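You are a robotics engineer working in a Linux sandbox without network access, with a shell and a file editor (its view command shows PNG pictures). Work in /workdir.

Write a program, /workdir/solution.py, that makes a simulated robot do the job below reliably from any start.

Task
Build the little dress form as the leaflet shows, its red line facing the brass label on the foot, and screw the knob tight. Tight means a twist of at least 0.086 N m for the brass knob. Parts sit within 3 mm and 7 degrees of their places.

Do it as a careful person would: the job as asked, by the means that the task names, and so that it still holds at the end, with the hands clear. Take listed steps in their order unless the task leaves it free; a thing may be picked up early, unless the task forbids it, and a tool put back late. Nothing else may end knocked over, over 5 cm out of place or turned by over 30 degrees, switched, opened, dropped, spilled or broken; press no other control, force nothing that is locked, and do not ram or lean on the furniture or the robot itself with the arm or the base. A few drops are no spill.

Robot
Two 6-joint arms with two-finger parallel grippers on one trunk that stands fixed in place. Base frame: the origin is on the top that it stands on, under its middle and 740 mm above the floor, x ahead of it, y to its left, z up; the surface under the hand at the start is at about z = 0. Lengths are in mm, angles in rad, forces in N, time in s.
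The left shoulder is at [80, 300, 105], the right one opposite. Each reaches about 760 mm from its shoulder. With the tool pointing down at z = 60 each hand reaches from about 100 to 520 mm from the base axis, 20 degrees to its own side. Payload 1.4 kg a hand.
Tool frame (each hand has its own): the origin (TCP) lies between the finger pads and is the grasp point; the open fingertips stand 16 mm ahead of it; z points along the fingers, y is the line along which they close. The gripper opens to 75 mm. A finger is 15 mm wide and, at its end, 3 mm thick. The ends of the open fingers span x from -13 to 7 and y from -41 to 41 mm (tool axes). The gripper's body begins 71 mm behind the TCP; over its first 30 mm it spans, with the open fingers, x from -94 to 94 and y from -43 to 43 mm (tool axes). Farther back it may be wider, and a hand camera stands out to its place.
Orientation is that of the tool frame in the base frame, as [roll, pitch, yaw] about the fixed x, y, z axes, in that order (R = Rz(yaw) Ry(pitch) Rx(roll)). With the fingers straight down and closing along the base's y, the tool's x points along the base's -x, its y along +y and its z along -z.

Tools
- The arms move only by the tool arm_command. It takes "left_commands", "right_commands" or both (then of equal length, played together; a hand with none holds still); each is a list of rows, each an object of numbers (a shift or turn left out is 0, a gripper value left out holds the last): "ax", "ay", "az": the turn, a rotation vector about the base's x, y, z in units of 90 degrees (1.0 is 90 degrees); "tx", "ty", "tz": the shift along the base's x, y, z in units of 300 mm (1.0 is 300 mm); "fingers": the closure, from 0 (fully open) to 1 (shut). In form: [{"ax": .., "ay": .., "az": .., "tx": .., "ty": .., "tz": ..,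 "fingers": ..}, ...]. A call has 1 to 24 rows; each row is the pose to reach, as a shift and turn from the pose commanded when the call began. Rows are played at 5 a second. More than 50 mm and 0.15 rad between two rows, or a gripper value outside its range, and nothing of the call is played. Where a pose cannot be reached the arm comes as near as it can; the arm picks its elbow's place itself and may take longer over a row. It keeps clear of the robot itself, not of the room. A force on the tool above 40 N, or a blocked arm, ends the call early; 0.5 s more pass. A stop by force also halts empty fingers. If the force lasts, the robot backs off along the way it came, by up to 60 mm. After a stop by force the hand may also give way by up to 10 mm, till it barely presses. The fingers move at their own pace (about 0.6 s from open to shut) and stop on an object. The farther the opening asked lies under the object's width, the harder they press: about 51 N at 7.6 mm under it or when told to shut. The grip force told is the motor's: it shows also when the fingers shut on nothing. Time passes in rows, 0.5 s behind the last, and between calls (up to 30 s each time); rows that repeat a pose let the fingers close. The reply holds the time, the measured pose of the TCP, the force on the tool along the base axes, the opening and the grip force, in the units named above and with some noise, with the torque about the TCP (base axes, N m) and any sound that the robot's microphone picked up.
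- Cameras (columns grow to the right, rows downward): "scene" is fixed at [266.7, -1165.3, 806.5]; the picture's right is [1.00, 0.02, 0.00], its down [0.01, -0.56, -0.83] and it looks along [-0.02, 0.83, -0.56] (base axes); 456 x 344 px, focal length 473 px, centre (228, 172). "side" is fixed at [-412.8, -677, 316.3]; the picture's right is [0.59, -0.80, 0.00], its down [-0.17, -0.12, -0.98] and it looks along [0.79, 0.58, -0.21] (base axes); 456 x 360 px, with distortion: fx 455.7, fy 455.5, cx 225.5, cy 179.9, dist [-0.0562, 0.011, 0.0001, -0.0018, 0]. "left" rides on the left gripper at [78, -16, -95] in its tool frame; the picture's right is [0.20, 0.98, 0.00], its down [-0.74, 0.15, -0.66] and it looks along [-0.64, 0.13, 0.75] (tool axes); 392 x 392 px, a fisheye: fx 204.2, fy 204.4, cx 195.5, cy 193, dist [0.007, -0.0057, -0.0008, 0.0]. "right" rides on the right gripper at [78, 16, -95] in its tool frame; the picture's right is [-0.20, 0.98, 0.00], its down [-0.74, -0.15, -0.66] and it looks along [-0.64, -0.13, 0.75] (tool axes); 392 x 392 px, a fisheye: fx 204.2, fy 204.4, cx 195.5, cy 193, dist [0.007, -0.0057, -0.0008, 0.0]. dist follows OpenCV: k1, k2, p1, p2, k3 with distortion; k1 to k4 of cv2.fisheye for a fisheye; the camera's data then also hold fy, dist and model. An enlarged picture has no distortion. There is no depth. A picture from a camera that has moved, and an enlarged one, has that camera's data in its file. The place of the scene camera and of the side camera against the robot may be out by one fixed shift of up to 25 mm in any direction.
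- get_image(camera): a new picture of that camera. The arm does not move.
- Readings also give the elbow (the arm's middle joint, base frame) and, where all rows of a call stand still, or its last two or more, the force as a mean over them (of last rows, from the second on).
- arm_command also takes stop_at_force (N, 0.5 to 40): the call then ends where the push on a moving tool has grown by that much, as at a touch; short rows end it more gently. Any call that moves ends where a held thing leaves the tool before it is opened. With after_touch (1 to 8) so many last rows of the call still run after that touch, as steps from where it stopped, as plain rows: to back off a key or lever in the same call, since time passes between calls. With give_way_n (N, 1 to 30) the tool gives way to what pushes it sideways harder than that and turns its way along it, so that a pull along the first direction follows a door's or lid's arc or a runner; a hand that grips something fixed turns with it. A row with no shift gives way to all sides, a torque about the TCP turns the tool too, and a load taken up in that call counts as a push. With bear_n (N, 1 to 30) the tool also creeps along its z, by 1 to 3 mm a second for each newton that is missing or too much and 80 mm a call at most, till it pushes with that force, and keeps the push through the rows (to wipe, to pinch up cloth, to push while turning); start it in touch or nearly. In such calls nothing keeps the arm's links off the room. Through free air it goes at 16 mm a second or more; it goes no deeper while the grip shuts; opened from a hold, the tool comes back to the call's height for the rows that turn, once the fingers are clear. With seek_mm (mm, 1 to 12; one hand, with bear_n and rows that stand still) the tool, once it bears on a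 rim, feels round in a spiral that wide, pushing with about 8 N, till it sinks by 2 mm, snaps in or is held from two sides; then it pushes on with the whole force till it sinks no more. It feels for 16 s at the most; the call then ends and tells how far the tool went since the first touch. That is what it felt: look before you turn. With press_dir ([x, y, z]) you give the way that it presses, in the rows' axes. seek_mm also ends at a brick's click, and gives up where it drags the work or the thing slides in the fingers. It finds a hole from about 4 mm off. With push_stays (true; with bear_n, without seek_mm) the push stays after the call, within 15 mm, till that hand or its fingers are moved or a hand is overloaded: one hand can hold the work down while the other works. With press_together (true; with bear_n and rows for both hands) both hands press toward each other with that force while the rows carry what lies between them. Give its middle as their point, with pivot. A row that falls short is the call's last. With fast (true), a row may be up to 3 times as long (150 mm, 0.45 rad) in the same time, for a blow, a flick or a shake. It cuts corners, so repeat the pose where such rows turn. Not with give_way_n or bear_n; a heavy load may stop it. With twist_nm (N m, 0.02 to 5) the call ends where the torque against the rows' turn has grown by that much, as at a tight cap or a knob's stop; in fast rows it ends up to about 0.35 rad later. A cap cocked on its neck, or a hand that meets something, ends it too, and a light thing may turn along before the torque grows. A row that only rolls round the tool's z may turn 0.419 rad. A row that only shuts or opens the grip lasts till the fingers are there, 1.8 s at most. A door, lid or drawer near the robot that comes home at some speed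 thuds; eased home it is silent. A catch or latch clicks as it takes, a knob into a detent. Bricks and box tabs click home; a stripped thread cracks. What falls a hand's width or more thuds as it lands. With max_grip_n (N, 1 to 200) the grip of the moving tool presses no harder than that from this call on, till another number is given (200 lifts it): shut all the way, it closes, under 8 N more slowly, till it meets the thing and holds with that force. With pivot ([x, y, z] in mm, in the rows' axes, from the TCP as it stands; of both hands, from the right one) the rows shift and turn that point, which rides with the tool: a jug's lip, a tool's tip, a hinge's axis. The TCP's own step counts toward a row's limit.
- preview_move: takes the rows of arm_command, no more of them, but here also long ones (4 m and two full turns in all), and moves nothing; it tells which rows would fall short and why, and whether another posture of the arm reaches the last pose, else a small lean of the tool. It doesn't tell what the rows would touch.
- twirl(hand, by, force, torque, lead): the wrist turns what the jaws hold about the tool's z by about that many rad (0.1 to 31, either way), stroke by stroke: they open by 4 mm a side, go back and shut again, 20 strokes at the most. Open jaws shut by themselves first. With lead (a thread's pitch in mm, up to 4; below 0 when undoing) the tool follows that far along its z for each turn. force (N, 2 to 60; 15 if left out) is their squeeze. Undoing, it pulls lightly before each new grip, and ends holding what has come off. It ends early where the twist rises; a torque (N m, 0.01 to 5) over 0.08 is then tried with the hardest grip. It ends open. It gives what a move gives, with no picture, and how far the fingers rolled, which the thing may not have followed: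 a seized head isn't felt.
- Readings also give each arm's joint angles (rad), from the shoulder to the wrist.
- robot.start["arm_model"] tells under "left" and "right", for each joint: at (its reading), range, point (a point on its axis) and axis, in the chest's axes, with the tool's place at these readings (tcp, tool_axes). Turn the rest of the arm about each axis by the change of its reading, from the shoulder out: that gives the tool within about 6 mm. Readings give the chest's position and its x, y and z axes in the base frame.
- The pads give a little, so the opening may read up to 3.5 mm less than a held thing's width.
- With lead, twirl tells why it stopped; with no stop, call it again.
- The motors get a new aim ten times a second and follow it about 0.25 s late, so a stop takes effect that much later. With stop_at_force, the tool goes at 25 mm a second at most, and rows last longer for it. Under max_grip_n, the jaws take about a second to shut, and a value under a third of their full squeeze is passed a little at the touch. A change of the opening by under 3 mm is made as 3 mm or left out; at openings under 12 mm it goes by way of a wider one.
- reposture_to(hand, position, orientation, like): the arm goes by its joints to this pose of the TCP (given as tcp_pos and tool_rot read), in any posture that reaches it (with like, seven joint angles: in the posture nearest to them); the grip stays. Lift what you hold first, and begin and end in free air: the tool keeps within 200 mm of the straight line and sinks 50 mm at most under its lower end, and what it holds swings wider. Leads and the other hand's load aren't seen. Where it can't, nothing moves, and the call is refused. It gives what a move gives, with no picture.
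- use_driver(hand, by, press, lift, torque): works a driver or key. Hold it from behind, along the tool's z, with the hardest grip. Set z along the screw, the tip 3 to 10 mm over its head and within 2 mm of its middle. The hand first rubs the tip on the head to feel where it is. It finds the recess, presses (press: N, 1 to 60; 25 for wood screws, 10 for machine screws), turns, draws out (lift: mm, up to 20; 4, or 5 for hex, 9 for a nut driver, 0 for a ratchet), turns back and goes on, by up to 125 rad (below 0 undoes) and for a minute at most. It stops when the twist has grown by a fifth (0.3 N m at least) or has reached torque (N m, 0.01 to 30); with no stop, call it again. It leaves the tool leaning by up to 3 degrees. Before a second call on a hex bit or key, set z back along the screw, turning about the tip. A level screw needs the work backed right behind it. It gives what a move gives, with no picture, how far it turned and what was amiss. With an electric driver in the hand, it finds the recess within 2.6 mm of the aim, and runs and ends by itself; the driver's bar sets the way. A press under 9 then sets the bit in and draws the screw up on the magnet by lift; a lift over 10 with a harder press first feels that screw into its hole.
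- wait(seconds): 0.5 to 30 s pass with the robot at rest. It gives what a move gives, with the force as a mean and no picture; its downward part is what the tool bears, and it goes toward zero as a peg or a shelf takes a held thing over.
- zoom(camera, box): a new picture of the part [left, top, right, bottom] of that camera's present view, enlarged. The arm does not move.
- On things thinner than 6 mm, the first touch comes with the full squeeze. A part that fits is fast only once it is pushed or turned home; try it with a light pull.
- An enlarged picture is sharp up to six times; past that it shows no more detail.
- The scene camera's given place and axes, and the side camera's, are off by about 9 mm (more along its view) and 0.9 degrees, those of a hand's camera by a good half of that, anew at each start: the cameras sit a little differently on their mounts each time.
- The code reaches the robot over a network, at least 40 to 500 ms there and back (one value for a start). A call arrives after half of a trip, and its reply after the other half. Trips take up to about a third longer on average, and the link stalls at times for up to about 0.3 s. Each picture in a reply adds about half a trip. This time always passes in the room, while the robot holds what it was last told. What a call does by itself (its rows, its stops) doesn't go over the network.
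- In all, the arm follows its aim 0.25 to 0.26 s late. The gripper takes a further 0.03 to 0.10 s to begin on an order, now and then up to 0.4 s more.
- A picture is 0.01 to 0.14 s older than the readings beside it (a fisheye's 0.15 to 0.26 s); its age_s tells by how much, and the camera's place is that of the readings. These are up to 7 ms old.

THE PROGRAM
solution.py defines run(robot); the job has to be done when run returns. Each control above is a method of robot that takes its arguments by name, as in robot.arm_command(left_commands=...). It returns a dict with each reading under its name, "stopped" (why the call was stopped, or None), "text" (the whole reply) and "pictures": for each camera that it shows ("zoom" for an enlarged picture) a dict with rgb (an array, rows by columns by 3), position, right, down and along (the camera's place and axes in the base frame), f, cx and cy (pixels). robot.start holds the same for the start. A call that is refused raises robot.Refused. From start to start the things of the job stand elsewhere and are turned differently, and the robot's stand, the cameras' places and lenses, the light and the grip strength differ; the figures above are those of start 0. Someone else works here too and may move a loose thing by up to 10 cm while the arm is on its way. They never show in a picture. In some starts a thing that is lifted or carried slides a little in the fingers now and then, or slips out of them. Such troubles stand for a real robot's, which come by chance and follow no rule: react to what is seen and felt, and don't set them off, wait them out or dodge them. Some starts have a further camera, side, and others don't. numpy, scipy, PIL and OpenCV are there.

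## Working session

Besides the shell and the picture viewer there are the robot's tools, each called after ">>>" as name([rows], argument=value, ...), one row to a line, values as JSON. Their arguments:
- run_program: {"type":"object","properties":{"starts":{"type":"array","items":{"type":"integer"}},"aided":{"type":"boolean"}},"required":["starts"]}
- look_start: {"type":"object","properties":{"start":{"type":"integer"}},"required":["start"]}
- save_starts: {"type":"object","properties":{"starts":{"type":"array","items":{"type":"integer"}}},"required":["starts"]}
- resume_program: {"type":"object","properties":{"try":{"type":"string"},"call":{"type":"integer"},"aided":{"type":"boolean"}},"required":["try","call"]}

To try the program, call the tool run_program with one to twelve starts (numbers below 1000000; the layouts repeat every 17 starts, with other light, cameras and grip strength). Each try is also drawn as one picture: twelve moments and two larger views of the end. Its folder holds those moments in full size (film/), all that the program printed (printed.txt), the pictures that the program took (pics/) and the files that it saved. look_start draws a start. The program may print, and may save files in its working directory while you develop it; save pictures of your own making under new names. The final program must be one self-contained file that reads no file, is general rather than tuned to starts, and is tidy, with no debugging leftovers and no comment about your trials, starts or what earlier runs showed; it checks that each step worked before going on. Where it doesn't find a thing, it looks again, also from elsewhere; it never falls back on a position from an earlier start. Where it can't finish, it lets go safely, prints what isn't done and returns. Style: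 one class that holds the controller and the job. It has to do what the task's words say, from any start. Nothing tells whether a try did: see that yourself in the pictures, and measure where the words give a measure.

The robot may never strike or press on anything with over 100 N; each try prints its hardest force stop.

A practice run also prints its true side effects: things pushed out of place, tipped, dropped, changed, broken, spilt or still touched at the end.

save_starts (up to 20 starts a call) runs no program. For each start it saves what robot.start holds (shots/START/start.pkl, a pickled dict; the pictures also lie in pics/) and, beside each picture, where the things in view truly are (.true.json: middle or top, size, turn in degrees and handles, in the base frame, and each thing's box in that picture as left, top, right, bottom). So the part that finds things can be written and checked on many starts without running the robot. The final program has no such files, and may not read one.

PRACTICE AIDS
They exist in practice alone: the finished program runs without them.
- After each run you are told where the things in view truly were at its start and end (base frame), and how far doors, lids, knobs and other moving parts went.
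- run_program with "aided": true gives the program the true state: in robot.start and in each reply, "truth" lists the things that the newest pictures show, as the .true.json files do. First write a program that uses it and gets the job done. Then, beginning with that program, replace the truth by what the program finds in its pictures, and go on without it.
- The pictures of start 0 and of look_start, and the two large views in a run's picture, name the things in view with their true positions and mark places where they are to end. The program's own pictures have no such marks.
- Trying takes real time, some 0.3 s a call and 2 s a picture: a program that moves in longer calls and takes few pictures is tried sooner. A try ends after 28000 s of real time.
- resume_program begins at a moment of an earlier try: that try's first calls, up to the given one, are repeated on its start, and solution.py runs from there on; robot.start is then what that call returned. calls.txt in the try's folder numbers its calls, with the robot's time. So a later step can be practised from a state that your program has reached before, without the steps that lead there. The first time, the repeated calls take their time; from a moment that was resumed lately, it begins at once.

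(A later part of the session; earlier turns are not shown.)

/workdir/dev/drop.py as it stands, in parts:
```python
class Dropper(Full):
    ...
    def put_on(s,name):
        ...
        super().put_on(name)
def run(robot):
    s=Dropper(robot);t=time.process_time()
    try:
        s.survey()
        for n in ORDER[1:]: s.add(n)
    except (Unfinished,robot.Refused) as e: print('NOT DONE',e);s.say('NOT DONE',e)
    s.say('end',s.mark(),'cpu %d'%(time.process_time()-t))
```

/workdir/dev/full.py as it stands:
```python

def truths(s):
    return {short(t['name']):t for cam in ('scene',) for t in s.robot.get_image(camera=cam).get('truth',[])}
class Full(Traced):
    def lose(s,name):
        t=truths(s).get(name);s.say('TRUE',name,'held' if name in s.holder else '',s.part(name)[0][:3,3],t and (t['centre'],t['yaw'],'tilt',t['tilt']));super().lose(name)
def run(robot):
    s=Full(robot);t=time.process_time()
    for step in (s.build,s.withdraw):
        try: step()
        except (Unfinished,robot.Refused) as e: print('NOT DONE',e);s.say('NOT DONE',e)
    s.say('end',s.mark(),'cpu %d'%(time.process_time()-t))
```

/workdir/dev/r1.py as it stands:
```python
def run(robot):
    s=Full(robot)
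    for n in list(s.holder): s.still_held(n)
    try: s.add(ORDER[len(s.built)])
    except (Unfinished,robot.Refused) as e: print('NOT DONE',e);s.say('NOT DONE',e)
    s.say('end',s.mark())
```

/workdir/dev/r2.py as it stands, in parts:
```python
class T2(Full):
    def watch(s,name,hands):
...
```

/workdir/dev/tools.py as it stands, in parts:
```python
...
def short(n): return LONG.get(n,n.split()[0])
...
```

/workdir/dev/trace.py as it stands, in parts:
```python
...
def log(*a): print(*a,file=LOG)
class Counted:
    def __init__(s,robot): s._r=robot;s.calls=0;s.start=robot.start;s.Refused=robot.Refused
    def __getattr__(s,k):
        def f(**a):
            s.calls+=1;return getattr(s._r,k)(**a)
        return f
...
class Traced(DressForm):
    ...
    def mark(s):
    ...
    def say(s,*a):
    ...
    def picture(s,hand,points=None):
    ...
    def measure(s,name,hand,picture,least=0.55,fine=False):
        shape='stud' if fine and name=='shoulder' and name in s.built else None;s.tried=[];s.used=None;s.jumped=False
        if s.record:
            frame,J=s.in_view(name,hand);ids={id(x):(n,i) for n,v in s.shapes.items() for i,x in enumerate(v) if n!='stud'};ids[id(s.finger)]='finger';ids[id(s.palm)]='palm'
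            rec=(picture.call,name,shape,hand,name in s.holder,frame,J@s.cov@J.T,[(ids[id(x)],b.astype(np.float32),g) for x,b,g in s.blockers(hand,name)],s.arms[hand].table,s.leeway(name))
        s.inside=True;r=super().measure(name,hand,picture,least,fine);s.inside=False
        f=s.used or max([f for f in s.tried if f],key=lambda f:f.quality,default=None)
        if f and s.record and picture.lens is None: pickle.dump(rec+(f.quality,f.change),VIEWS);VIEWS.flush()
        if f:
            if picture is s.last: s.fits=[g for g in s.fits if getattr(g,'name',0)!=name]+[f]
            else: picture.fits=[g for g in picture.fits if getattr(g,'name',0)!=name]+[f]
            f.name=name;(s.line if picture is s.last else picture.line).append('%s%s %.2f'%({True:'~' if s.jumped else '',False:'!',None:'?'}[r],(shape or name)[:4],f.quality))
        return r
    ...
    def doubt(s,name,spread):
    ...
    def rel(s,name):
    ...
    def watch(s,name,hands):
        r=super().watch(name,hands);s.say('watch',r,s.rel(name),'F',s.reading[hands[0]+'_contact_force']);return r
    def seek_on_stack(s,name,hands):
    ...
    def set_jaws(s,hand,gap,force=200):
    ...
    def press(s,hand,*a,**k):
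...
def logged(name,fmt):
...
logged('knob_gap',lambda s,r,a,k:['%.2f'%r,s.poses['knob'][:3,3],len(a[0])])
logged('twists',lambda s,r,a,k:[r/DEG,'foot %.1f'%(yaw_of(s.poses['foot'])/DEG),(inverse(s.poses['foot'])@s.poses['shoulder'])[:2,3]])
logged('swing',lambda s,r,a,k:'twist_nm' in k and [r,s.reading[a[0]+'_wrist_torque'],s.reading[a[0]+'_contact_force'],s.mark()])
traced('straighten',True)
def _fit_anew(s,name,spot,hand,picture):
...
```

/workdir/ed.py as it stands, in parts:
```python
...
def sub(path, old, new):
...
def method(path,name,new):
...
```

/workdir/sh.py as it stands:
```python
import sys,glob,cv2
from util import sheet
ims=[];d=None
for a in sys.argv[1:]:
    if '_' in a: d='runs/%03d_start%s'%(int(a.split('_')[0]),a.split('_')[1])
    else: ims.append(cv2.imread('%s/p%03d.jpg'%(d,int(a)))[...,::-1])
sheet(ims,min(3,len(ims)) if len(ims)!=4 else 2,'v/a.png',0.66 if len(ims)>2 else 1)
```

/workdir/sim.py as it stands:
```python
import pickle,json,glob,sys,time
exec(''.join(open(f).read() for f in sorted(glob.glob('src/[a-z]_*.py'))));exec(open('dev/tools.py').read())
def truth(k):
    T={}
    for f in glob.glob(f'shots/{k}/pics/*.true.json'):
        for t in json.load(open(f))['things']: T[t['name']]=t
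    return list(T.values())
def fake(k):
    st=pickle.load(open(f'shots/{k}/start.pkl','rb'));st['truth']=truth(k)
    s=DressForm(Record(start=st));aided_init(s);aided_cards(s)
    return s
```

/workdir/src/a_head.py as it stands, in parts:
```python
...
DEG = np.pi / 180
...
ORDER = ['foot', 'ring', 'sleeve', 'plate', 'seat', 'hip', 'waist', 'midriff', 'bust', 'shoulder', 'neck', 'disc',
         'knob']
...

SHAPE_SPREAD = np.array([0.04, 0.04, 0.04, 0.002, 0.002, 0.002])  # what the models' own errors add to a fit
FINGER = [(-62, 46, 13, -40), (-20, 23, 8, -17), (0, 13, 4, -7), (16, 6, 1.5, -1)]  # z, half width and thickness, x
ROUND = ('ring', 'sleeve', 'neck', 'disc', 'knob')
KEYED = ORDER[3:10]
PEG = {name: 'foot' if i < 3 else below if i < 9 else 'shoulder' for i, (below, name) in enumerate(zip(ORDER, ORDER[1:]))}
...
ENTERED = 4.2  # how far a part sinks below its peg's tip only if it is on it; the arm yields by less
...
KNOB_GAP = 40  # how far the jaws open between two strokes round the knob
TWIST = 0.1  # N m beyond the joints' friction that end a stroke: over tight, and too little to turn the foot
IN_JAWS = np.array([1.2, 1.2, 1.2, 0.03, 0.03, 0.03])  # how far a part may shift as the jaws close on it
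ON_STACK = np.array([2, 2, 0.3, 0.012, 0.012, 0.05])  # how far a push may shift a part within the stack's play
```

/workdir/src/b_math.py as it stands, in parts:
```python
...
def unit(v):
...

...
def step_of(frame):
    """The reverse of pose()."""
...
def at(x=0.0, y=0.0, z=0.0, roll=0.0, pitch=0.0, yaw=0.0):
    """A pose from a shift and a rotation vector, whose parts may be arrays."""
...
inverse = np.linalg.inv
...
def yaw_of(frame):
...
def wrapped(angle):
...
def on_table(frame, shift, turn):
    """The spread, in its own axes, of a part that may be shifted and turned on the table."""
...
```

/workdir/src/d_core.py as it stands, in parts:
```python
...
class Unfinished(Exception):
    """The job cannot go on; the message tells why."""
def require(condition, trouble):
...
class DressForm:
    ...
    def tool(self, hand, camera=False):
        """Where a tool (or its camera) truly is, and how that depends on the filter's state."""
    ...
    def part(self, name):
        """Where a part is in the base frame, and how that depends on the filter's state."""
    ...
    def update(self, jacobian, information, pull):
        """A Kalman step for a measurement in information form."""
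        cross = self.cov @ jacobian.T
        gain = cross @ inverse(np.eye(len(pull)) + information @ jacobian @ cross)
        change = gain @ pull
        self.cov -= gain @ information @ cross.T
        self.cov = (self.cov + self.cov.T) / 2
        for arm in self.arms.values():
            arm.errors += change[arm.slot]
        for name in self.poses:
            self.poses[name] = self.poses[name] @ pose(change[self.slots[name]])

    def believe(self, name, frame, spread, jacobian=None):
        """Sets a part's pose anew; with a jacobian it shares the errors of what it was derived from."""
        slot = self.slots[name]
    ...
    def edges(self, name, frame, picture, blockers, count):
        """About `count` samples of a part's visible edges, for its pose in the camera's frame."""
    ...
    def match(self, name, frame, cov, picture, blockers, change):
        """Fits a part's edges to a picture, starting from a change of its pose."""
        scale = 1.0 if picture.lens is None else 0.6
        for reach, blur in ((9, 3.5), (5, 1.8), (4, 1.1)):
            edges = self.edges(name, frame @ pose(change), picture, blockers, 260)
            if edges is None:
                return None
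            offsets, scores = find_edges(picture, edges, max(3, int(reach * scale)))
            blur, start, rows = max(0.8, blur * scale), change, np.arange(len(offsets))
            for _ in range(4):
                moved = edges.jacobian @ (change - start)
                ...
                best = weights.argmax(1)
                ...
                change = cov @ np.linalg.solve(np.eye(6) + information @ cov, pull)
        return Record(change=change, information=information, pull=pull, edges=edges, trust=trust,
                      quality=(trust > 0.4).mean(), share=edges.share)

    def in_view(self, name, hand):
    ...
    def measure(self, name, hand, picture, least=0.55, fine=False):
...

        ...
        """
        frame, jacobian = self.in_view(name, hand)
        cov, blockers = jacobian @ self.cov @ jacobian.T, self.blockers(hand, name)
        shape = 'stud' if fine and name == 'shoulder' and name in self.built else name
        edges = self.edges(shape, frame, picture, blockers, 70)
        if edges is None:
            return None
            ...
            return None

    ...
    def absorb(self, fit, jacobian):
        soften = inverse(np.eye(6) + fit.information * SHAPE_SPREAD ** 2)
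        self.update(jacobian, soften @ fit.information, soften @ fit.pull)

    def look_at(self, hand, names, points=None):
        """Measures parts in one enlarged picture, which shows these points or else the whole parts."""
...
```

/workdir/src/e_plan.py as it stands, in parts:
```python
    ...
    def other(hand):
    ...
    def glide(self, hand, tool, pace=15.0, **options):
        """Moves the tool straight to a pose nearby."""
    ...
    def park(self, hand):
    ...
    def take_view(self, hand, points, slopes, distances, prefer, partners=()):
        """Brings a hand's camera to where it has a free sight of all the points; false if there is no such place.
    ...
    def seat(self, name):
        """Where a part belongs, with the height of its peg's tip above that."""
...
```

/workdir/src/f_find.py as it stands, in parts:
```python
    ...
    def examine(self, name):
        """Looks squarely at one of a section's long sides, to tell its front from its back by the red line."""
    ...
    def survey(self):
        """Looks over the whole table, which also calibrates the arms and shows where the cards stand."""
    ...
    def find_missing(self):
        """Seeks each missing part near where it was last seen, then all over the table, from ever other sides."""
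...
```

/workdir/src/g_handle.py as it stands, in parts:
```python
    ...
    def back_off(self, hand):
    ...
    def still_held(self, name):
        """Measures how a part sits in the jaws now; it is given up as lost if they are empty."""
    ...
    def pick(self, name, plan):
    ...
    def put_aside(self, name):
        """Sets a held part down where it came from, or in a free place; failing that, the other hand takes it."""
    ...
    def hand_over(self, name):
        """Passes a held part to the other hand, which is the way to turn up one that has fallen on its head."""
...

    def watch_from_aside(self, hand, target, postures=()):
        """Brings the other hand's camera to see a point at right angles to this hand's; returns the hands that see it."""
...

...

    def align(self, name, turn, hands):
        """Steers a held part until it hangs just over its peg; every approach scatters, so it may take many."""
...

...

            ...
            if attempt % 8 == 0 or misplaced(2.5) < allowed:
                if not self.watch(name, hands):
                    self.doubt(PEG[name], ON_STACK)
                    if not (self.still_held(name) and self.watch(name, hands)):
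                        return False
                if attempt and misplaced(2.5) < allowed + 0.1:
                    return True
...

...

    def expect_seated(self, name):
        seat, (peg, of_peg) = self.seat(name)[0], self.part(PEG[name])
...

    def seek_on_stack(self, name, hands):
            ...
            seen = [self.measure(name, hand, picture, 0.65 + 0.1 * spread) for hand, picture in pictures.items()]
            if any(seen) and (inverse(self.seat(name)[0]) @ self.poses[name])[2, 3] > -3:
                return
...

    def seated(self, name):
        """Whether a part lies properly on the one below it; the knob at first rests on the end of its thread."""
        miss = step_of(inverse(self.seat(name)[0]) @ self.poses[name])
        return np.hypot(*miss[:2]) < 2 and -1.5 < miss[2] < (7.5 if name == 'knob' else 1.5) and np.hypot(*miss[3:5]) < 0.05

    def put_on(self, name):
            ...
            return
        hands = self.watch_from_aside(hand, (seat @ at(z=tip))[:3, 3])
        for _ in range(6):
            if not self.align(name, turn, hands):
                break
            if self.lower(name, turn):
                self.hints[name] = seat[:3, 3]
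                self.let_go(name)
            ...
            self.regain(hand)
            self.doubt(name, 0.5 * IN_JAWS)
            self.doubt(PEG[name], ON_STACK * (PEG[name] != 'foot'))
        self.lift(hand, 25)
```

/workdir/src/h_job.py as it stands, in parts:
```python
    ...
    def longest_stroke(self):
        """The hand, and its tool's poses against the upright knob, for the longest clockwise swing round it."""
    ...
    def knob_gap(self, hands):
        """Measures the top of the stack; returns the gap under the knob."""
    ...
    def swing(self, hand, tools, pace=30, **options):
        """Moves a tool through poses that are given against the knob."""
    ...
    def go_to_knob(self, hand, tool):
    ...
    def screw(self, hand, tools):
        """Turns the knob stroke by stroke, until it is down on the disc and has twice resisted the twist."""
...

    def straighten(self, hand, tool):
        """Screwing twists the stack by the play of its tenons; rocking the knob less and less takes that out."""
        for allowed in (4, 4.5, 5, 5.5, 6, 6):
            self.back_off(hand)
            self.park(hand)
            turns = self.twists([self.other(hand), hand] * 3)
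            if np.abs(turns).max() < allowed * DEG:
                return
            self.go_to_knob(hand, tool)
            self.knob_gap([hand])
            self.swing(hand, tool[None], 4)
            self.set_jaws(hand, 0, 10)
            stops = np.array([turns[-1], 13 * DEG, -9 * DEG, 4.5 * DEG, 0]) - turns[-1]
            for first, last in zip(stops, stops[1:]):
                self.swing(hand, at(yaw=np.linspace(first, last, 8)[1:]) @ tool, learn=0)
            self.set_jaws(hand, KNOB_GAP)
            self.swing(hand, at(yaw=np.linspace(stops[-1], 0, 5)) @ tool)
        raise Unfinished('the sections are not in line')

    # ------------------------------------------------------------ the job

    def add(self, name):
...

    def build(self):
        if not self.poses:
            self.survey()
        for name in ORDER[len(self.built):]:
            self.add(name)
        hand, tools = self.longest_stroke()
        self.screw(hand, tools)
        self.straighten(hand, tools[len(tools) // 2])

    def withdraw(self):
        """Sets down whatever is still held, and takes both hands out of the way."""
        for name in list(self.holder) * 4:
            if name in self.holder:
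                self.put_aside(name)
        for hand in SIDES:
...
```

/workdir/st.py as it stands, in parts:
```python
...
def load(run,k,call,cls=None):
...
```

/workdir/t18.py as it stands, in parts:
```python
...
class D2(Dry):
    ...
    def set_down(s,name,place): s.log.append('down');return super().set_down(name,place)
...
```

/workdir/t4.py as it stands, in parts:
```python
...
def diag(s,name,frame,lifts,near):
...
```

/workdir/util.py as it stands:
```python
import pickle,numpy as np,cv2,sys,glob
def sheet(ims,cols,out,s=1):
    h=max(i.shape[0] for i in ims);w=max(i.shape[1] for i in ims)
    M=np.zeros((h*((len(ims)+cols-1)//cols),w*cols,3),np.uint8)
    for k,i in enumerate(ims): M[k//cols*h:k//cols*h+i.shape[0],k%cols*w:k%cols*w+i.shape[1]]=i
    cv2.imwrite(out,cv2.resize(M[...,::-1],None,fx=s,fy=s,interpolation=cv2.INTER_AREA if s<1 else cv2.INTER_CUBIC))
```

```bash
cd /workdir; sed -n '/put_on knob/,/TRUE/p' runs/048_start47/log.txt | cut -c1-130 | head -48; python sh.py 48_47 230 231 234 235 236 237
```

```text
  1142 put_on knob #845
  1142  move FAILED left
  1142  move FAILED left
        p227 l
  1150  arrive left [  2.59  -0.26 -10.97]
        p228 l knob 0.92
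        p229 l knob 0.89 shou 0.95 knob 0.90 stud 1.00
        p230 r knob 1.00 shou 0.91 knob 1.00 stud 0.98
  1157  watch True [-0.23  2.52 28.09 -2.83  0.05  1.4 ] F [-0.9, -0.5, 0.3]
  1164  press (2, 2)  3.5 [-0.01 -0.51 14.21  0.15 -0.3  -0.28] F [0.1, -0.3, 0.7]
        p231 l knob 0.90 shou 0.95 knob 0.92 !stud 0.26
        p232 r knob 1.00 ~shou 0.96 knob 1.00 stud 0.89
  1164  watch True [-4.53 -0.15 16.84 -0.1   0.59  5.59] F [0.1, -0.3, 0.7]
  1176  press (2, 2)  4.6 [ 0.3   0.14 13.96 -0.12 -0.16 -0.1 ] F [-0.4, -0.2, 1.7]
        p233 l knob 0.92 shou 0.89 knob 0.90 stud 0.59
        p234 r knob 0.99 shou 0.87 knob 1.00 stud 0.79
  1176  watch True [ 4.21 -0.45 14.82  0.33 -0.97 -5.3 ] F [-0.4, -0.2, 1.7]
  1183  press (2, 2)  4.8 [-0.24 -0.23 13.11 -0.12  0.12 -0.02] F [-0.2, -0.5, 1.6]
        p235 l knob 0.93 shou 0.95 knob 0.95 stud 0.59
        p236 r knob 1.00 shou 0.87 knob 1.00 stud 0.88
  1183  watch True [ 0.52 -0.54 13.83  0.16 -0.1  -0.94] F [-0.2, -0.5, 1.6]
  1190  press (2, 2)  4.1 [-0.18 -0.16 15.16 -0.06 -0.08 -0.07] F [-0.1, -0.6, -0.2]
        p237 l knob 0.98 shou 0.95 knob 0.98 !stud 0.50
        p238 r knob 1.00 ~shou 0.98 knob 1.00 stud 0.97
  1190  watch True [-0.66 -0.2  16.17 -0.48  0.75  3.99] F [-0.1, -0.6, -0.2]
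  1192  press (3, 2)  8.3 [-0.43  0.44  7.83 -0.53  0.7   3.98] F [0.0, 0.4, 1.3]
  1194  glide True [-2.14  0.75  8.25  0.46  0.14  0.61] F [-0.5, -0.6, 1.5]
  1195  press (2, 2)  0.2 [-0.89  0.63  8.31  1.43  0.16  0.29] F [-0.2, 1.0, 1.6]
  1195  lower FAILED knob
        p239 l knob 0.97 shou 0.98 knob 0.96 ?stud 0.00
        p240 r knob 0.98 shou 0.96 knob 0.98 stud 0.75
  1198  watch True [-0.82 -0.14  7.74  0.71  0.26  0.88] F [0.3, 1.2, 0.2]
  1201  press (2, 2)  0.9 [ 0.4   0.44 16.52  0.06 -0.04  0.29] F [-0.4, -0.2, 0.9]
  1208  press (2, 2)  0.9 [ 0.39  0.25 17.07  0.43  0.14 -0.11] F [0.3, -0.1, 0.6]
  1214  press (2, 2)  2.1 [-0.22  0.58 17.19  0.38 -0.01  0.07] F [-0.3, -1.2, 1.2]
  1219  press (2, 2)  0.8 [-0.12  0.6  17.52  0.45 -0.08  0.02] F [0.2, -0.7, 0.3]
  1226  press (2, 2)  1.3 [-0.05  0.18 17.08  0.6   0.02 -0.26] F [0.1, 0.2, 1.8]
        p241 l knob 0.66 !shou 0.29 knob 0.67 ?stud 0.09
        p242 r knob 1.00 !shou 0.46 knob 1.00 !stud 0.32
  1226  watch False [-0.01 -0.77 16.69  0.66 -0.13 -0.31] F [0.1, 0.2, 1.8]
        p243 l knob 0.66
        p244 l knob 0.67 !shou 0.27 knob 0.69 ?stud 0.08
        p245 r knob 0.99 !shou 0.56 knob 1.00 !stud 0.37
  1226  watch False [ 0.18 -0.81 16.34  0.73 -0.97 -0.18] F [0.1, 0.2, 1.8]
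  1226  align FAILED knob
  1230 put_aside knob #918
  1237  set_down knob #920
  1237   move FAILED left
```

View /workdir/v/a.png

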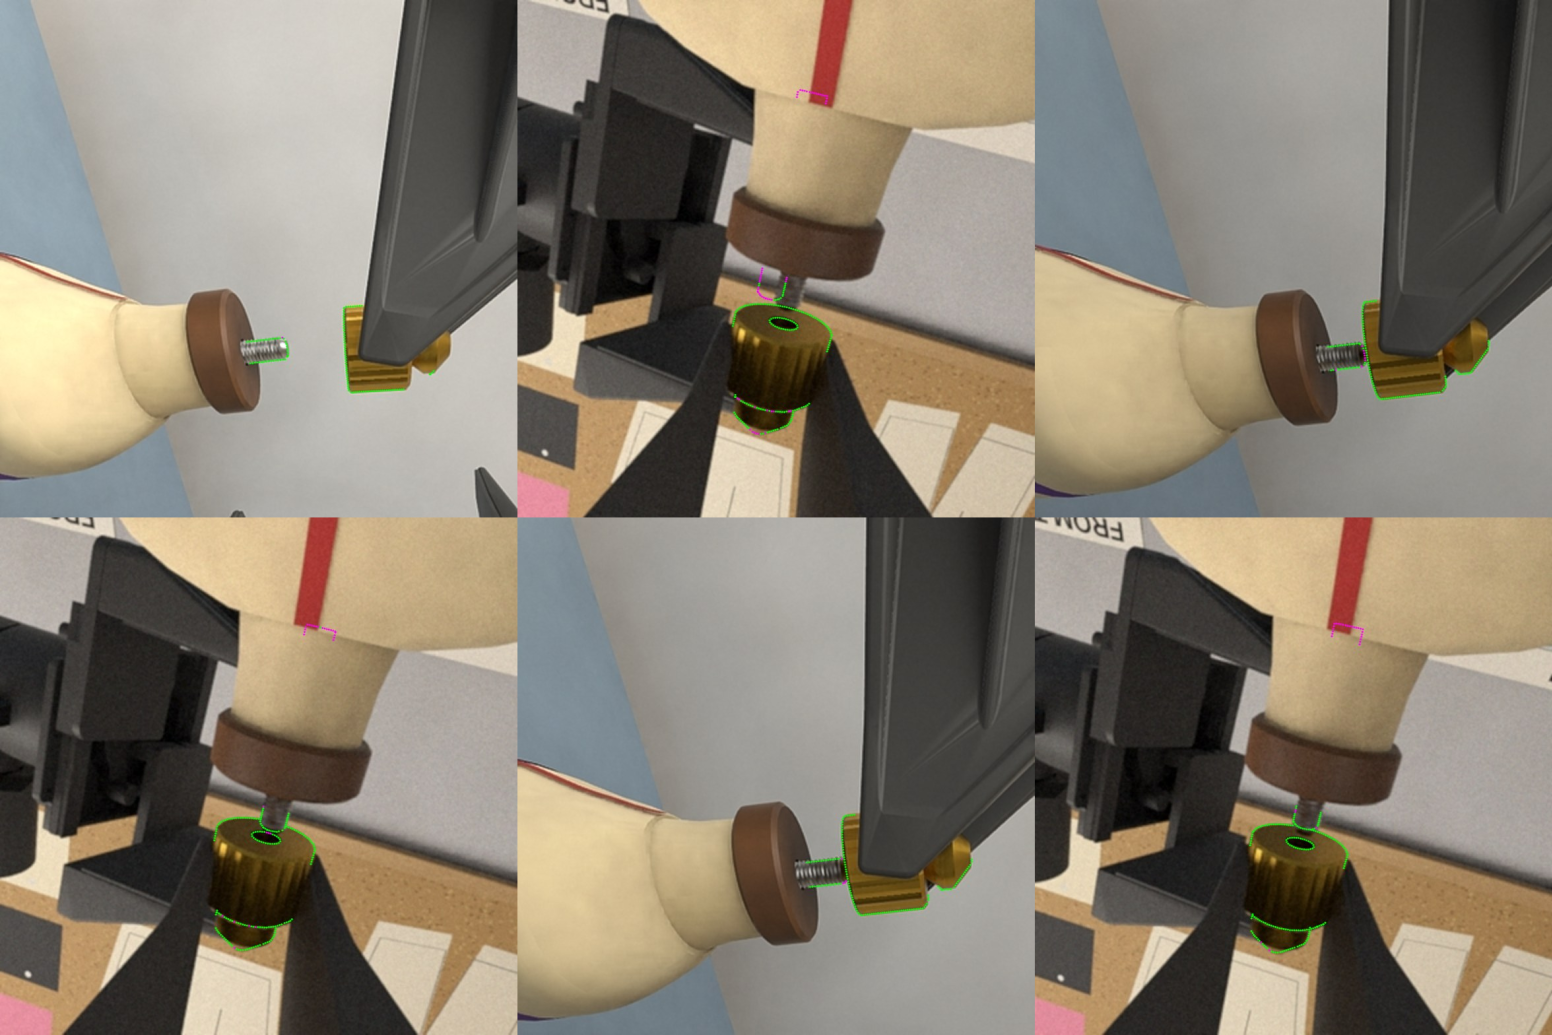

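```bash
cd /workdir; grep twists runs/048_start*/log.txt | cut -c10-150; cat ed.py
```

```text
start41/log.txt:  2036  twists [ -2.13  -4.24  -6.51  -6.3  -10.64  -7.19 -14.07] foot 87.2 [-0.53  0.25]
start41/log.txt:  2080  twists [ 0.9   0.98 -1.08  1.17  0.39  1.21  0.2 ] foot 87.2 [-0.17 -0.42]
start42/log.txt:  1749  twists [ -3.75  -5.64  -8.05  -9.94 -11.96 -12.42 -14.03] foot -15.7 [-2.16 -1.57]
start42/log.txt:  1792  twists [-0.1   0.06 -2.11 -1.38 -0.8  -0.97 -0.07] foot -15.6 [-2.3  -0.93]
start43/log.txt:  1585  twists [ -4.77  -6.36  -8.85 -11.03 -13.04 -15.77 -18.12] foot 5.8 [-2.1  -2.35]
start43/log.txt:  1628  twists [ 2.71  2.98  0.67  0.7  -0.36 -0.51  0.53] foot 5.4 [-2.04 -2.22]
start44/log.txt:  1718  twists [ -3.7   -5.45  -6.61  -9.58  -8.91  -6.89 -13.71] foot -157.3 [1.41 2.17]
start44/log.txt:  1762  twists [-0.51 -1.11 -3.55 -5.22 -5.4  -5.17 -4.12] foot -157.2 [1.12 1.63]
start44/log.txt:  1813  twists [-2.86 -2.35 -4.64 -2.09 -1.07  0.38  0.21] foot -156.2 [1.12 2.77]
start45/log.txt:  2004  twists [ -4.35  -6.95  -9.47 -11.94 -14.31 -16.02 -17.94] foot -88.0 [ 1.89 -2.68]
start45/log.txt:  2052  twists [ 1.83  2.71  0.48 -0.43 -0.2  -2.06 -1.69] foot -88.9 [ 1.25 -1.75]
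start46/log.txt:  1848  twists [ -3.7   -5.12  -7.55  -9.72 -11.66 -14.05 -16.43] foot 40.0 [-0.59 -1.78]
start46/log.txt:  1895  twists [ 3.3   2.28  0.62  0.65  1.05  0.86 -1.23] foot 40.1 [ 0.53 -2.17]
start48/log.txt:  1589  twists [ -4.2   -6.15  -8.21 -10.14 -12.28 -14.58 -17.09] foot 80.5 [-0.79 -0.71]
start48/log.txt:  1632  twists [3.32 3.61 2.03 2.28 0.44 0.63 1.61] foot 80.0 [-1.48 -0.04]
start49/log.txt:  1684  twists [ -5.57  -7.69 -10.17 -13.05 -13.97 -16.65 -20.03] foot -0.6 [-1.22  0.9 ]
start49/log.txt:  1727  twists [1.87 1.78 0.37 2.69 2.52 2.79 3.07] foot -1.3 [-3.44  0.55]
start50/log.txt:  1827  twists [ 0.34 -1.36 -3.84 -6.25 -8.01 -9.34 -9.97] foot -0.2 [-1.26  0.07]
start50/log.txt:  1870  twists [ 4.75  7.36  6.4   8.44 10.99 12.4  12.19] foot -0.6 [-1.02 -1.22]
start50/log.txt:  1912  twists [1.76 2.11 1.53 3.31 3.41 3.36 3.78] foot -0.9 [-3.31 -1.  ]
start51/log.txt:  1874  twists [ -3.71  -5.99  -8.26 -10.41 -11.9  -15.14 -17.19] foot 43.0 [ 0.38 -1.29]
start51/log.txt:  1920  twists [ 1.22  1.38 -0.66 -0.96 -0.58 -0.49  2.47] foot 43.7 [-0.23 -2.  ]
start52/log.txt:  1960  twists [ -2.56  -4.63  -7.47  -9.48 -11.94 -14.26 -15.69] foot -140.0 [-0.11 -0.77]
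start52/log.txt:  2002  twists [-1.35  0.32 -1.84  0.08  1.2   1.03  0.73] foot -139.9 [-0.08 -0.37]
import re
def sub(path, old, new):
    t=open(path).read(); assert t.count(old)==1,(path,old,t.count(old)); open(path,'w').write(t.replace(old,new))
def method(path,name,new):
    t=open(path).read()
    m=re.search(r'    def %s\(.*?(?=\n    def |\n    @static|\n    # ---|\Z)'%name,t,re.S);assert m,name
    open(path,'w').write(t[:m.start()]+(new.strip('\n')+'\n' if new else '')+t[m.end()+(not new):])
A,B,C,D,E,F,G,H='src/a_head.py src/b_math.py src/c_shape.py src/d_core.py src/e_plan.py src/f_find.py src/g_handle.py src/h_job.py'.split()
```

```bash
cd /workdir; python - <<'E'
import json,glob
f=glob.glob('shots/3/pics/*scene*.true.json')[0];print(json.load(open(f))['things'][:2])
E
ls runs/048_start49 | head -20 | tr '\n' ' '; grep -n 'truly, at the end' -r runs/048_start49/*.txt | cut -c1-300
```

```text
[{'name': 'iron foot', 'centre': [221.0, 195.0, 42.0], 'size': [120.0, 120.0, 83.0], 'yaw': -150.0, 'tilt': 0, 'foot_top_z': [0.0, 83.0], 'box': [170, 186, 208, 219]}, {'name': 'felt ring', 'centre': [489.0, 79.0, 9.0], 'size': [52.0, 49.0, 18.0], 'yaw': -88.0, 'tilt': 0, 'foot_top_z': [0.0, 18.0], 'box': [269, 176, 286, 191]}]
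calls.txt film film.png log.txt p001.jpg p002.jpg p003.jpg p004.jpg p005.jpg p006.jpg p007.jpg p008.jpg p009.jpg p010.jpg p011.jpg p012.jpg p013.jpg p014.jpg p015.jpg p016.jpg 
```

```bash
cd /workdir; cp -r src src_ctx8; cat > e1.py <<'E'
from ed import *
sub(A,"""SHAPE_SPREAD = np.array([0.04, 0.04, 0.04, 0.002, 0.002, 0.002])  # what the models' own errors add to a fit
""","""SHAPE_SPREAD = np.array([0.04, 0.04, 0.04, 0.002, 0.002, 0.002])  # what the models' own errors add to a fit
SIZE_SPREAD = 0.15  # by how much a part may look too large or too small, which misjudges its distance
""")
sub(D,"""        for name in self.poses:
            if name != skip:
                frame = back @ self.part(name)[0]
                found += [(solid, frame, 0.3) for solid in self.shapes[name]]
""","""        skipped = [id(solid) for solid in self.shapes.get(skip, ())]
        for name in self.poses:
            frame = back @ self.part(name)[0]
            found += [(solid, frame, 0.3) for solid in self.shapes[name] if id(solid) not in skipped]
""")
sub(D,"""        return Record(change=change, information=information, pull=pull, edges=edges, trust=trust,
                      quality=(trust > 0.4).mean(), share=edges.share)
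""","""        sight = unit(edges.point.mean(0) - inverse(frame)[:3, 3])
        size = np.linalg.norm(edges.pixel.std(0) / picture.focal)
        return Record(change=change, information=information, pull=pull, edges=edges, trust=trust,
                      quality=(trust > 0.4).mean(), share=edges.share, depth=np.r_[sight, 0, 0, 0] * SIZE_SPREAD / size)
""")
sub(D,"""        cov, blockers = jacobian @ self.cov @ jacobian.T, self.blockers(hand, name)
        shape = 'stud' if fine and name == 'shoulder' and name in self.built else name
""","""        shape = 'stud' if fine and name == 'shoulder' and name in self.built else name
        cov, blockers = jacobian @ self.cov @ jacobian.T, self.blockers(hand, shape)
""")
sub(D,"""        soften = inverse(np.eye(6) + fit.information * SHAPE_SPREAD ** 2)
""","""        soften = inverse(np.eye(6) + fit.information @ (np.diag(SHAPE_SPREAD ** 2) + np.outer(fit.depth, fit.depth)))
""")
method(G,'watch_from_aside','''
    def watch_from_aside(self, hand, target, postures=(), whim=(0, 0, 0)):
        """Brings the other hand's camera to see a point at right angles to this hand's; returns the hands that see it."""
        across = unit(np.cross(self.tool(hand, True)[0][:3, 3] - target, [0, 0, 1]))

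        def prefer(toward):
            return 1.5 * np.abs(toward @ across) + toward[:, 2].clip(max=0.1) + toward @ whim

        points = target + np.array([[0, 0, -25], [0, 0, 20]])
        found = self.take_view(self.other(hand), points, (-25, 60), (125, 420), prefer, postures)
        return [hand, self.other(hand)] if found else [hand]
''')
method(G,'lower','''
    def lower(self, name, turn, hands):
        """Slides an aligned part down its peg, twisting it a little if it catches; false if it does not go on."""
        hand, tip = hands[0], self.seat(name)[1]

        def height():
            return self.misplacement(name)[2]

        def aside():
            return np.hypot(*self.misplacement(name)[:2])

        def onward(rows, force):
            way = self.seat(name)[0] @ at(z=height() - 25) - self.part(name)[0]
            return self.press(hand, unit(way[:3, 3]), rows, force)

        onward(3, 2)
        for twist in [0] if name in ROUND else [0, 2.5, -2.5, 4, -4]:
            if height() > tip - ENTERED and aside() < 2.5:
                goal = self.seat(name)[0] @ at(z=tip - 4.5, yaw=turn + twist * DEG)
                self.glide(hand, goal @ inverse(self.poses[name]), 3, learn=0)
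                if tip - ENTERED < height() < tip - 2.3:
                    onward(2, 2)
        if height() > tip - ENTERED or aside() > 3.5:
            self.doubt(name, IN_JAWS)
            self.doubt(PEG[name], ON_STACK * (PEG[name] != 'foot'))
            if not (self.watch(name, hands) and height() < tip - 3 and aside() < 1.5):
                return False
        while height() > 1 and aside() < 4.5 and onward(int(np.clip(height() / 3.2 + 1, 2, 6)), 3) > 1:
            pass
        return aside() < 4.5 or height() < tip - 7
''')
sub(G,"""    def expect_seated(self, name):""",'''    def misplacement(self, name):
        """A part's shift and turn against its place on the stack."""
        return step_of(inverse(self.seat(name)[0]) @ self.part(name)[0])

    def expect_seated(self, name):''')
sub(G,"""            if any(seen) and (inverse(self.seat(name)[0]) @ self.poses[name])[2, 3] > -3:""","""            if any(seen) and self.misplacement(name)[2] > -3:""")
sub(G,"""        miss = step_of(inverse(self.seat(name)[0]) @ self.poses[name])
        return""","""        miss = self.misplacement(name)
        return""")
E
PYTHONPATH=. python e1.py; grep -n "step_of" src/b_math.py | head -2
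```

```text
24:def step_of(frame):
```

```bash
cd /workdir; cat > e2.py <<'E'
from ed import *
sub(G,"""                if not self.watch(name, hands):
                    self.doubt(PEG[name], ON_STACK)
                    if not (self.still_held(name) and self.watch(name, hands)):
                        return False
""","""                if not (self.watch(name, hands) or self.watch_anew(name, hands)):
                    return False
""")
sub(G,"""    def align(self, name, turn, hands):""",'''    def watch_anew(self, name, hands):
        """Looks again with less trust; if that fails too, the topmost section is no longer taken to be in place."""
        self.doubt(PEG[name], ON_STACK)
        seen = self.still_held(name) and self.watch(name, hands)
        if not seen and name in self.holder and PEG[name] == self.built[-1] != 'foot':
            self.lose(self.built.pop())
        return seen

    def align(self, name, turn, hands):''')
sub(G,"""        hands = self.watch_from_aside(hand, (seat @ at(z=tip))[:3, 3])
        for _ in range(6):
            if not self.align(name, turn, hands):
                break
            if self.lower(name, turn):
""","""        whim = np.zeros(3)
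        for twist in np.radians([0, 0, 5, -5, 0, 5, -5]):
            if twist == 0:
                hands = self.watch_from_aside(hand, (seat @ at(z=tip))[:3, 3], whim=whim)
                whim = np.r_[0.5 * self.random.normal(size=2), name in KEYED]  # turns show better from above
            if not self.align(name, turn + twist, hands):
                break
            if self.lower(name, turn + twist, hands):
""")
sub(G,"""            self.doubt(name, 0.5 * IN_JAWS)
""","""            self.doubt(name, IN_JAWS * [0.5, 0.5, 0.5, 0.5, 0.5, 2])
""")
method(H,'add','''
    def advance(self, name):
        """Does the next step toward having a part on the stack, whatever became of the step before."""
        self.find_missing()
        if self.holder:
            self.put_aside(*self.holder)
        elif self.seated(name):
            self.built.append(name)
        elif name in self.unread:
            self.examine(name)
        else:
            plan = self.plan(name)
            require(plan, f'neither hand can bring the {name} to the stack')
            if not self.pick(name, plan):
                return
            if plan.way == 'stack':
                self.put_on(name)
            elif plan.way == 'table':
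                self.set_down(name, plan.place)
            else:
                self.hand_over(name)
''')
method(H,'build','''
    def build(self):
        if not self.poses:
            self.survey()
        steps_left = dict.fromkeys(ORDER, 24)
        while len(self.built) < len(ORDER):
            name = ORDER[len(self.built)]
            require(steps_left[name], f'the {name} does not go on')
            steps_left[name] -= 1
            self.advance(name)
        hand, tools = self.longest_stroke()
        self.screw(hand, tools)
        self.straighten(hand, tools[len(tools) // 2])
''')
method(H,'twists','''
    def inspect(self, hands):
        """Measures the whole stack from two sides; returns each keyed part's shift and turn against the foot."""
        foot, sights = self.poses['foot'], []
        points = (foot @ at(z=[10, 120, 230]))[:, :3, 3]

        def shows_turns(toward):
            x, y = unit(toward[:, :2] @ foot[:2, :2]).T
            return (np.abs(x * y) * 2 + (y < -0.4) - np.abs(toward[:, 2] - 0.35)
                    - sum(3 * (toward @ sight) ** 2 for sight in sights))

        for hand in hands * 3:
            if len(sights) < 2 and self.take_view(hand, points, (5, 50), (220, 420), shows_turns):
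                if not sights:
                    self.doubt('foot', on_table(foot, 1, 0.04))
                    for name in KEYED:
                        self.doubt(name, [1.5, 1.5, 0.05, 0.002, 0.002, 0.1])
                if all([all(self.look_at(hand, names)) for names in (['foot'], KEYED[:3], KEYED[3:5], KEYED[5:])]):
                    sights.append(unit(self.tool(hand, True)[0][:3, 3] - points[1]))
            self.park(hand)
        require(sights, 'the stack cannot be seen for the last check')
        frames = inverse(self.poses['foot']) @ [self.poses[name] for name in KEYED]
        return frames[:, :2, 3], wrapped(2 * yaw_of(frames)) / 2
''')
method(H,'straighten','''
    def straighten(self, hand, tool):
        """Screwing twists and shifts the stack by the play of its tenons; rocking the knob less and less takes that out."""
        for allowed in (0.55, 0.6, 0.65, 0.7, 0.75, 0.8, 0.9, 0.9):
            self.back_off(hand)
            self.park(hand)
            shifts, turns = self.inspect([self.other(hand), hand])
            if max(np.hypot(*shifts.T).max() / OFF_PLACE, np.abs(turns).max() / OFF_LINE) < allowed:
                return
            self.go_to_knob(hand, tool)
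            self.knob_gap([hand])
            self.swing(hand, tool[None], 4)
            self.set_jaws(hand, 0, 10)
            centred = at(*self.poses['foot'][:2, :2] @ -shifts[-1])
            stops = np.array([turns[-1], 13 * DEG, -9 * DEG, 4.5 * DEG, 0]) - turns[-1]
            for first, last in zip(stops, stops[1:]):
                self.swing(hand, centred @ at(yaw=np.linspace(first, last, 8)[1:]) @ tool, learn=0)
            self.set_jaws(hand, KNOB_GAP)
            self.swing(hand, centred @ at(yaw=np.linspace(stops[-1], 0, 5)) @ tool)
        raise Unfinished('the sections are not in line')
''')
sub(A,"IN_JAWS = ","OFF_PLACE, OFF_LINE = 3, 7 * DEG  # how far a part may end shifted and turned\nIN_JAWS = ")
sub('dev/trace.py',"""logged('twists',lambda s,r,a,k:[r/DEG,'foot %.1f'%(yaw_of(s.poses['foot'])/DEG),(inverse(s.poses['foot'])@s.poses['shoulder'])[:2,3]])""",
"""def true_offsets(s):
    t=s.robot.truth
    if not all(n in t for n in KEYED+['foot']): return ''
    F=at(*t['foot']['centre'],yaw=t['foot']['yaw']*DEG);o=[]
    for n in KEYED:
        P=np.vstack([x.points for x in s.shapes[n]]);o.append((inverse(F)@at(*t[n]['centre'],yaw=t[n]['yaw']*DEG)@at(y=-(P[:,1].min()+P[:,1].max())/2))[:2,3])
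    return 'true %s max %.1f yaws %s'%(o[-1],np.hypot(*np.array(o).T).max(),[int((t[n]['yaw']-t['foot']['yaw']+(90 if n=='plate' else 180))%(180 if n=='plate' else 360)-(90 if n=='plate' else 180)) for n in KEYED])
logged('inspect',lambda s,r,a,k:['twists',np.round(r[1]/DEG,1),r[0][-1],'max %.1f'%np.hypot(*r[0].T).max(),true_offsets(s)])""")
sub('dev/trace.py',"s._r=robot;s.calls=0;","s._r=robot;s.truth={};s.calls=0;")
sub('dev/trace.py',"s.calls+=1;return getattr(s._r,k)(**a)","s.calls+=1;r=getattr(s._r,k)(**a)\n            if k in('zoom','get_image'): s.truth.update({short(t['name']):t for t in r.get('truth') or []})\n            return r")
sub('dev/trace.py',"s.say('watch',r,s.rel(name),'F',s.reading[hands[0]+'_contact_force']);return r","t=s.robot.truth;e=''\n        if name in KEYED[1:] and name in t and PEG[name] in t: e='yawerr %s %.0f'%(name,(s.rel(name)[5]-t[name]['yaw']+t[PEG[name]]['yaw']+90)%180-90)\n        s.say('watch',r,s.rel(name),'F',s.reading[hands[0]+'_contact_force'],e);return r")
sub('dev/trace.py',"s.blockers(hand,name)],s.arms","s.blockers(hand,shape or name)],s.arms")
open('dev/r1.py','w').write('''def run(robot):
    s=Full(robot);n=len(s.built)
    for name in list(s.holder): s.still_held(name)
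    try:
        if s.holder and RESUME_PUT: s.put_on(*s.holder)
        for _ in range(12):
            if len(s.built)<=n: s.advance(ORDER[len(s.built)])
    except (Unfinished,robot.Refused) as e: print('NOT DONE',e);s.say('NOT DONE',e)
    s.say('end',s.mark())
RESUME_PUT=True
''')
E
PYTHONPATH=. python e2.py; grep -n "add(\|twists\|lower" t15.py t18.py dev/drop.py | cut -c1-200; ./mkr 48 47 845 dev/tools.py dev/trace.py dev/full.py dev/r1.py
```

```text
t15.py:35:    def twists(s,hand): super().twists(hand);s.tw+=1;return np.full(7,0.2 if s.tw==1 else 0)
t18.py:19:    try: s.add(name)
dev/drop.py:18:        for n in ORDER[1:]: s.add(n)
```

>>> resume_program(try="048_start47", call=845, aided=true)

```text
start 47: the program ran to its end; ended at 1182 s after 31 calls; force stops 0; side effects: none; picture: runs/050_start47/film.png
truly, at the start (base frame, mm): iron foot middle [298.0, 233.0, 42.0], turned -90.0 degrees; felt ring middle [233.0, 15.0, 9.0], turned -71.0 degrees; turned sleeve middle [459.0, 181.0, 18.0], turned 88.0 degrees; oval plate middle [402.0, 84.0, 11.0], turned 103.0 degrees; seat section middle [361.0, 446.0, 18.0], turned -113.0 degrees; hip section middle [132.0, 43.0, 19.0], turned 32.0 degrees; waist section middle [483.0, 303.0, 18.0], turned 51.0 degrees; midriff section middle [260.0, -226.0, 18.0], turned -131.0 degrees; bust section middle [482.0, 444.0, 20.0], turned -92.0 degrees; shoulder section middle [487.0, -88.0, 36.0], turned 2.0 degrees; neck section middle [309.0, 338.0, 9.0], turned 100.0 degrees; neck disc middle [198.0, 313.0, 5.0], turned 162.0 degrees; brass knob middle [510.0, 85.0, 11.0], turned 115.0 degrees; leaflet middle [659.0, 420.0, 133.0], turned -90.0 degrees; figure card middle [668.0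, -142.0, 120.0], turned -93.0 degrees
truly, at the end (base frame, mm): iron foot middle [298.0, 233.0, 42.0], turned -90.0 degrees; felt ring middle [298.0, 232.0, 29.0], turned -15.0 degrees; turned sleeve middle [298.0, 232.0, 56.0], turned 94.0 degrees; oval plate middle [298.0, 232.0, 85.0], turned 90.0 degrees; seat section middle [300.0, 232.0, 104.0], turned -90.0 degrees; hip section middle [300.0, 232.0, 131.0], turned -90.0 degrees; waist section middle [299.0, 232.0, 158.0], turned -90.0 degrees; midriff section middle [297.0, 232.0, 184.0], turned -89.0 degrees; bust section middle [296.0, 232.0, 212.0], turned -89.0 degrees; shoulder section middle [297.0, 232.0, 258.0], turned -89.0 degrees; neck section middle [299.0, 232.0, 262.0], turned 139.0 degrees; neck disc middle [299.0, 232.0, 276.0], turned 80.0 degrees; brass knob middle [299.0, 232.0, 301.0], turned 150.0 degrees; leaflet middle [659.0, 420.0, 133.0], turned -90.0 degrees
```

```bash
cd /workdir; cut -c1-130 runs/050_start47/log.txt; sed -n 1,60p t15.py | cut -c1-220; cat dev/drop.py | cut -c1-200
```

```text
       p227 l knob 0.94
  1142 put_on knob #846
  1142  move FAILED left
  1142  move FAILED left
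        p228 l
  1150  arrive left [  3.46   0.43 -11.25]
        p229 l knob 0.96
        p230 l knob 0.94 shou 0.95 knob 0.96 stud 1.00
        p231 r knob 1.00 shou 0.97 knob 1.00 stud 0.82
  1157  watch True [-0.93  3.42 28.26 -2.68  0.4   0.37] F [0.2, 1.2, -0.3] 
  1162  press (2, 2)  4.7 [-0.36  0.37 14.68  0.1   0.25  0.13] F [0.5, 0.2, 1.1]
  1174  press (2, 2)  4.4 [ 0.07  0.18 14.35 -0.08  0.12 -0.24] F [0.7, -0.8, 1.0]
        p232 l knob 0.97 shou 0.93 knob 0.98 stud 1.00
        p233 r knob 1.00 shou 0.95 knob 1.00 stud 0.76
  1174  watch True [-0.32 -0.09 16.53  0.42  0.08 -0.57] F [0.7, -0.8, 1.0] 
  1176  press (3, 2)  8.9 [-0.5   0.02  7.57  0.36  0.18 -0.45] F [0.0, 0.0, 0.9]
  1177  glide True [ 0.44  3.15  5.61 -0.38  0.45  0.29] F [0.0, 0.3, -2.0]
  1178  press (2, 3)  -0.2 [ 0.16  2.96  5.83 -0.27  0.43  0.35] F [0.9, 0.0, 0.2]
        p234 l knob 0.98
        p235 r shou 1.00 knob 0.83
  1182  seated True [ 0.45  0.04  6.11  0.9   0.06 -0.99]
  1182 end #876
import sys
exec(open('sim.py').read())
class Dry(DressForm):
    def send(s,hand,aims,fingers=None,**o):
        arm=s.arms[hand];arm.aim=aims[-1];arm.angles=aims[-1]-np.where(arm.heading>0,arm.lag[1],arm.lag[0]);s.calls+=1
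        if 'twist_nm' in o:
            s.strokes+=1;s.reading[hand+'_wrist_torque']=[0,0,0.3*(s.strokes>5)]
        return True
    def regain(s,hand): a=s.arms[hand];a.aim=a.goal=a.angles
    def press(s,hand,direction,rows,force):
        a=s.arms[hand];d=min(rows*3,6 if rows==2 and force==2 else 99)
        n=[n for n in s.holder if s.holder[n]==hand]
        if n and direction is not DOWN: d=min(d,(inverse(s.seat(n[0])[0])@s.part(n[0])[0])[2,3]+.1)
        if rows==2 and force==2: d=5
        if direction is DOWN: d=7.9
        q=s.angles_to(hand,at(*d*direction)@s.tool(hand)[0]);a.angles=a.goal=a.aim=q;return d
    def picture(s,hand,points=None): s.pics+=1
    def measure(s,*a,**k): return True
    def review(s,*a): return True
    def close_on(s,hand,name,width): s.reading[hand+'_finger_gap']=width-2;s.reading[hand+'_finger_force']=30;s.hold(name,hand);return True
    def close_on_felt(s,hand): return s.close_on(hand,50)
    def set_jaws(s,hand,gap,force=200): s.reading[hand+'_finger_gap']=max(gap,20 if force<100 else 0);return True
    def plan(s,name):
        p=super().plan(name);s.log.append('%s%s:%.2f'%(name[:3],'' if p is None else p.hand[0]+{'stack':'','table':'>','hand':'H'}[p.way],p.score if p else 0));return p
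    def move(s,hand,goal,pace=40.):
        r=super().move(hand,goal,pace)
        if not r and room_in_joints(goal)>.01: s.log.append('noroute-'+sys._getframe(1).f_code.co_name)
        return r
    def watch_from_aside(s,*a):
        r=super().watch_from_aside(*a)
        if len(r)<2: s.log.append('NOWATCH')
        else:
            u,v=[s.tool(h,True)[0][:3,3]-a[1] for h in r];s.log.append('(%d %d %d)'%(np.linalg.norm(v),np.arcsin(unit(v)[2])/DEG,np.arccos(unit(u[:2])@unit(v[:2]))/DEG))
        return r
    def twists(s,hand): super().twists(hand);s.tw+=1;return np.full(7,0.2 if s.tw==1 else 0)
for k in map(int,sys.argv[1:]) if __name__=='__main__' else ():
    st=pickle.load(open(f'shots/{k}/start.pkl','rb'));st['truth']=truth(k)
    s=Dry(Record(start=st));aided_init(s);aided_cards(s);s.wall=680;s.calls=s.pics=s.strokes=s.tw=0;s.log=[];t=time.time()
    for f in (s.build,s.withdraw):
        try: f()
        except Unfinished as e: s.log.append('NOT DONE '+str(e))
    print(k,s.calls,s.pics,'%ds'%(time.time()-t),' '.join(s.log),flush=True)
class Dropper(Full):
    done=()
    def put_on(s,name):
        g=np.random.default_rng(int(s.reading['clock']*10))
        if name not in s.done and g.uniform()<.6:
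            s.done+=(name,);h=s.holder[name]
            for _ in range(300):
                p=g.uniform([220,-300,110],[430,300,200])
                T=at(*p)@pointing(g.uniform(-3,3),g.uniform(0,1.3))@at(yaw=g.uniform(-2,2))
                q=s.angles_to(h,T)
                if s.room_at(name,p*[1,1,.1])>50 and np.hypot(*(p[:2]-s.poses['foot'][:2,3]))>150 and room_in_joints(q)>.1 and tilt_of(T@s.poses[name])>.9 and s.travel(h,q):
                    s.say('DROP',name,p,int(tilt_of(s.part(name)[0])/DEG));s.set_jaws(h,75);s.robot.wait(seconds=3);s.lose(name);return
        super().put_on(name)
def run(robot):
    s=Dropper(robot);t=time.process_time()
    try:
        s.survey()
        for n in ORDER[1:]: s.add(n)
    except (Unfinished,robot.Refused) as e: print('NOT DONE',e);s.say('NOT DONE',e)
    s.say('end',s.mark(),'cpu %d'%(time.process_time()-t))
```

```bash
cd /workdir; cat > dev/r2.py <<'E'
class T2(Full):
    def measure(s,name,hand,picture,least=.55,fine=False):
        r=super().measure(name,hand,picture,least,fine)
        if s.holder: log('        ',hand,name,fine,r,s.rel(*s.holder),s.poses['shoulder'][:3,3],s.part('knob')[0][:3,3])
        return r
def run(robot):
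    s=T2(robot)
    for n in list(s.holder): s.still_held(n)
    s.put_on(n)
    s.say('end',s.mark())
E
./mkr 48 47 845 dev/tools.py dev/trace.py dev/full.py dev/r2.py
```

```text
(no output)
```

>>> resume_program(try="048_start47", call=845, aided=true)

```text
start 47: the program ran to its end; ended at 1187 s after 38 calls; force stops 0; side effects: none; picture: runs/051_start47/film.png
truly, at the start (base frame, mm): iron foot middle [298.0, 233.0, 42.0], turned -90.0 degrees; felt ring middle [233.0, 15.0, 9.0], turned -71.0 degrees; turned sleeve middle [459.0, 181.0, 18.0], turned 88.0 degrees; oval plate middle [402.0, 84.0, 11.0], turned 103.0 degrees; seat section middle [361.0, 446.0, 18.0], turned -113.0 degrees; hip section middle [132.0, 43.0, 19.0], turned 32.0 degrees; waist section middle [483.0, 303.0, 18.0], turned 51.0 degrees; midriff section middle [260.0, -226.0, 18.0], turned -131.0 degrees; bust section middle [482.0, 444.0, 20.0], turned -92.0 degrees; shoulder section middle [487.0, -88.0, 36.0], turned 2.0 degrees; neck section middle [309.0, 338.0, 9.0], turned 100.0 degrees; neck disc middle [198.0, 313.0, 5.0], turned 162.0 degrees; brass knob middle [510.0, 85.0, 11.0], turned 115.0 degrees; leaflet middle [659.0, 420.0, 133.0], turned -90.0 degrees; figure card middle [668.0, -142.0, 120.0], turned -93.0 degrees
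truly, at the end (base frame, mm): iron foot middle [298.0, 233.0, 42.0], turned -90.0 degrees; felt ring middle [298.0, 232.0, 29.0], turned -15.0 degrees; turned sleeve middle [298.0, 232.0, 56.0], turned 94.0 degrees; oval plate middle [298.0, 232.0, 85.0], turned 90.0 degrees; seat section middle [300.0, 232.0, 104.0], turned -90.0 degrees; hip section middle [300.0, 232.0, 131.0], turned -90.0 degrees; waist section middle [299.0, 232.0, 158.0], turned -90.0 degrees; midriff section middle [297.0, 232.0, 184.0], turned -89.0 degrees; bust section middle [296.0, 232.0, 212.0], turned -89.0 degrees; shoulder section middle [297.0, 232.0, 258.0], turned -89.0 degrees; neck section middle [299.0, 232.0, 262.0], turned 139.0 degrees; neck disc middle [299.0, 232.0, 276.0], turned 80.0 degrees; brass knob middle [299.0, 232.0, 301.0], turned 150.0 degrees
```

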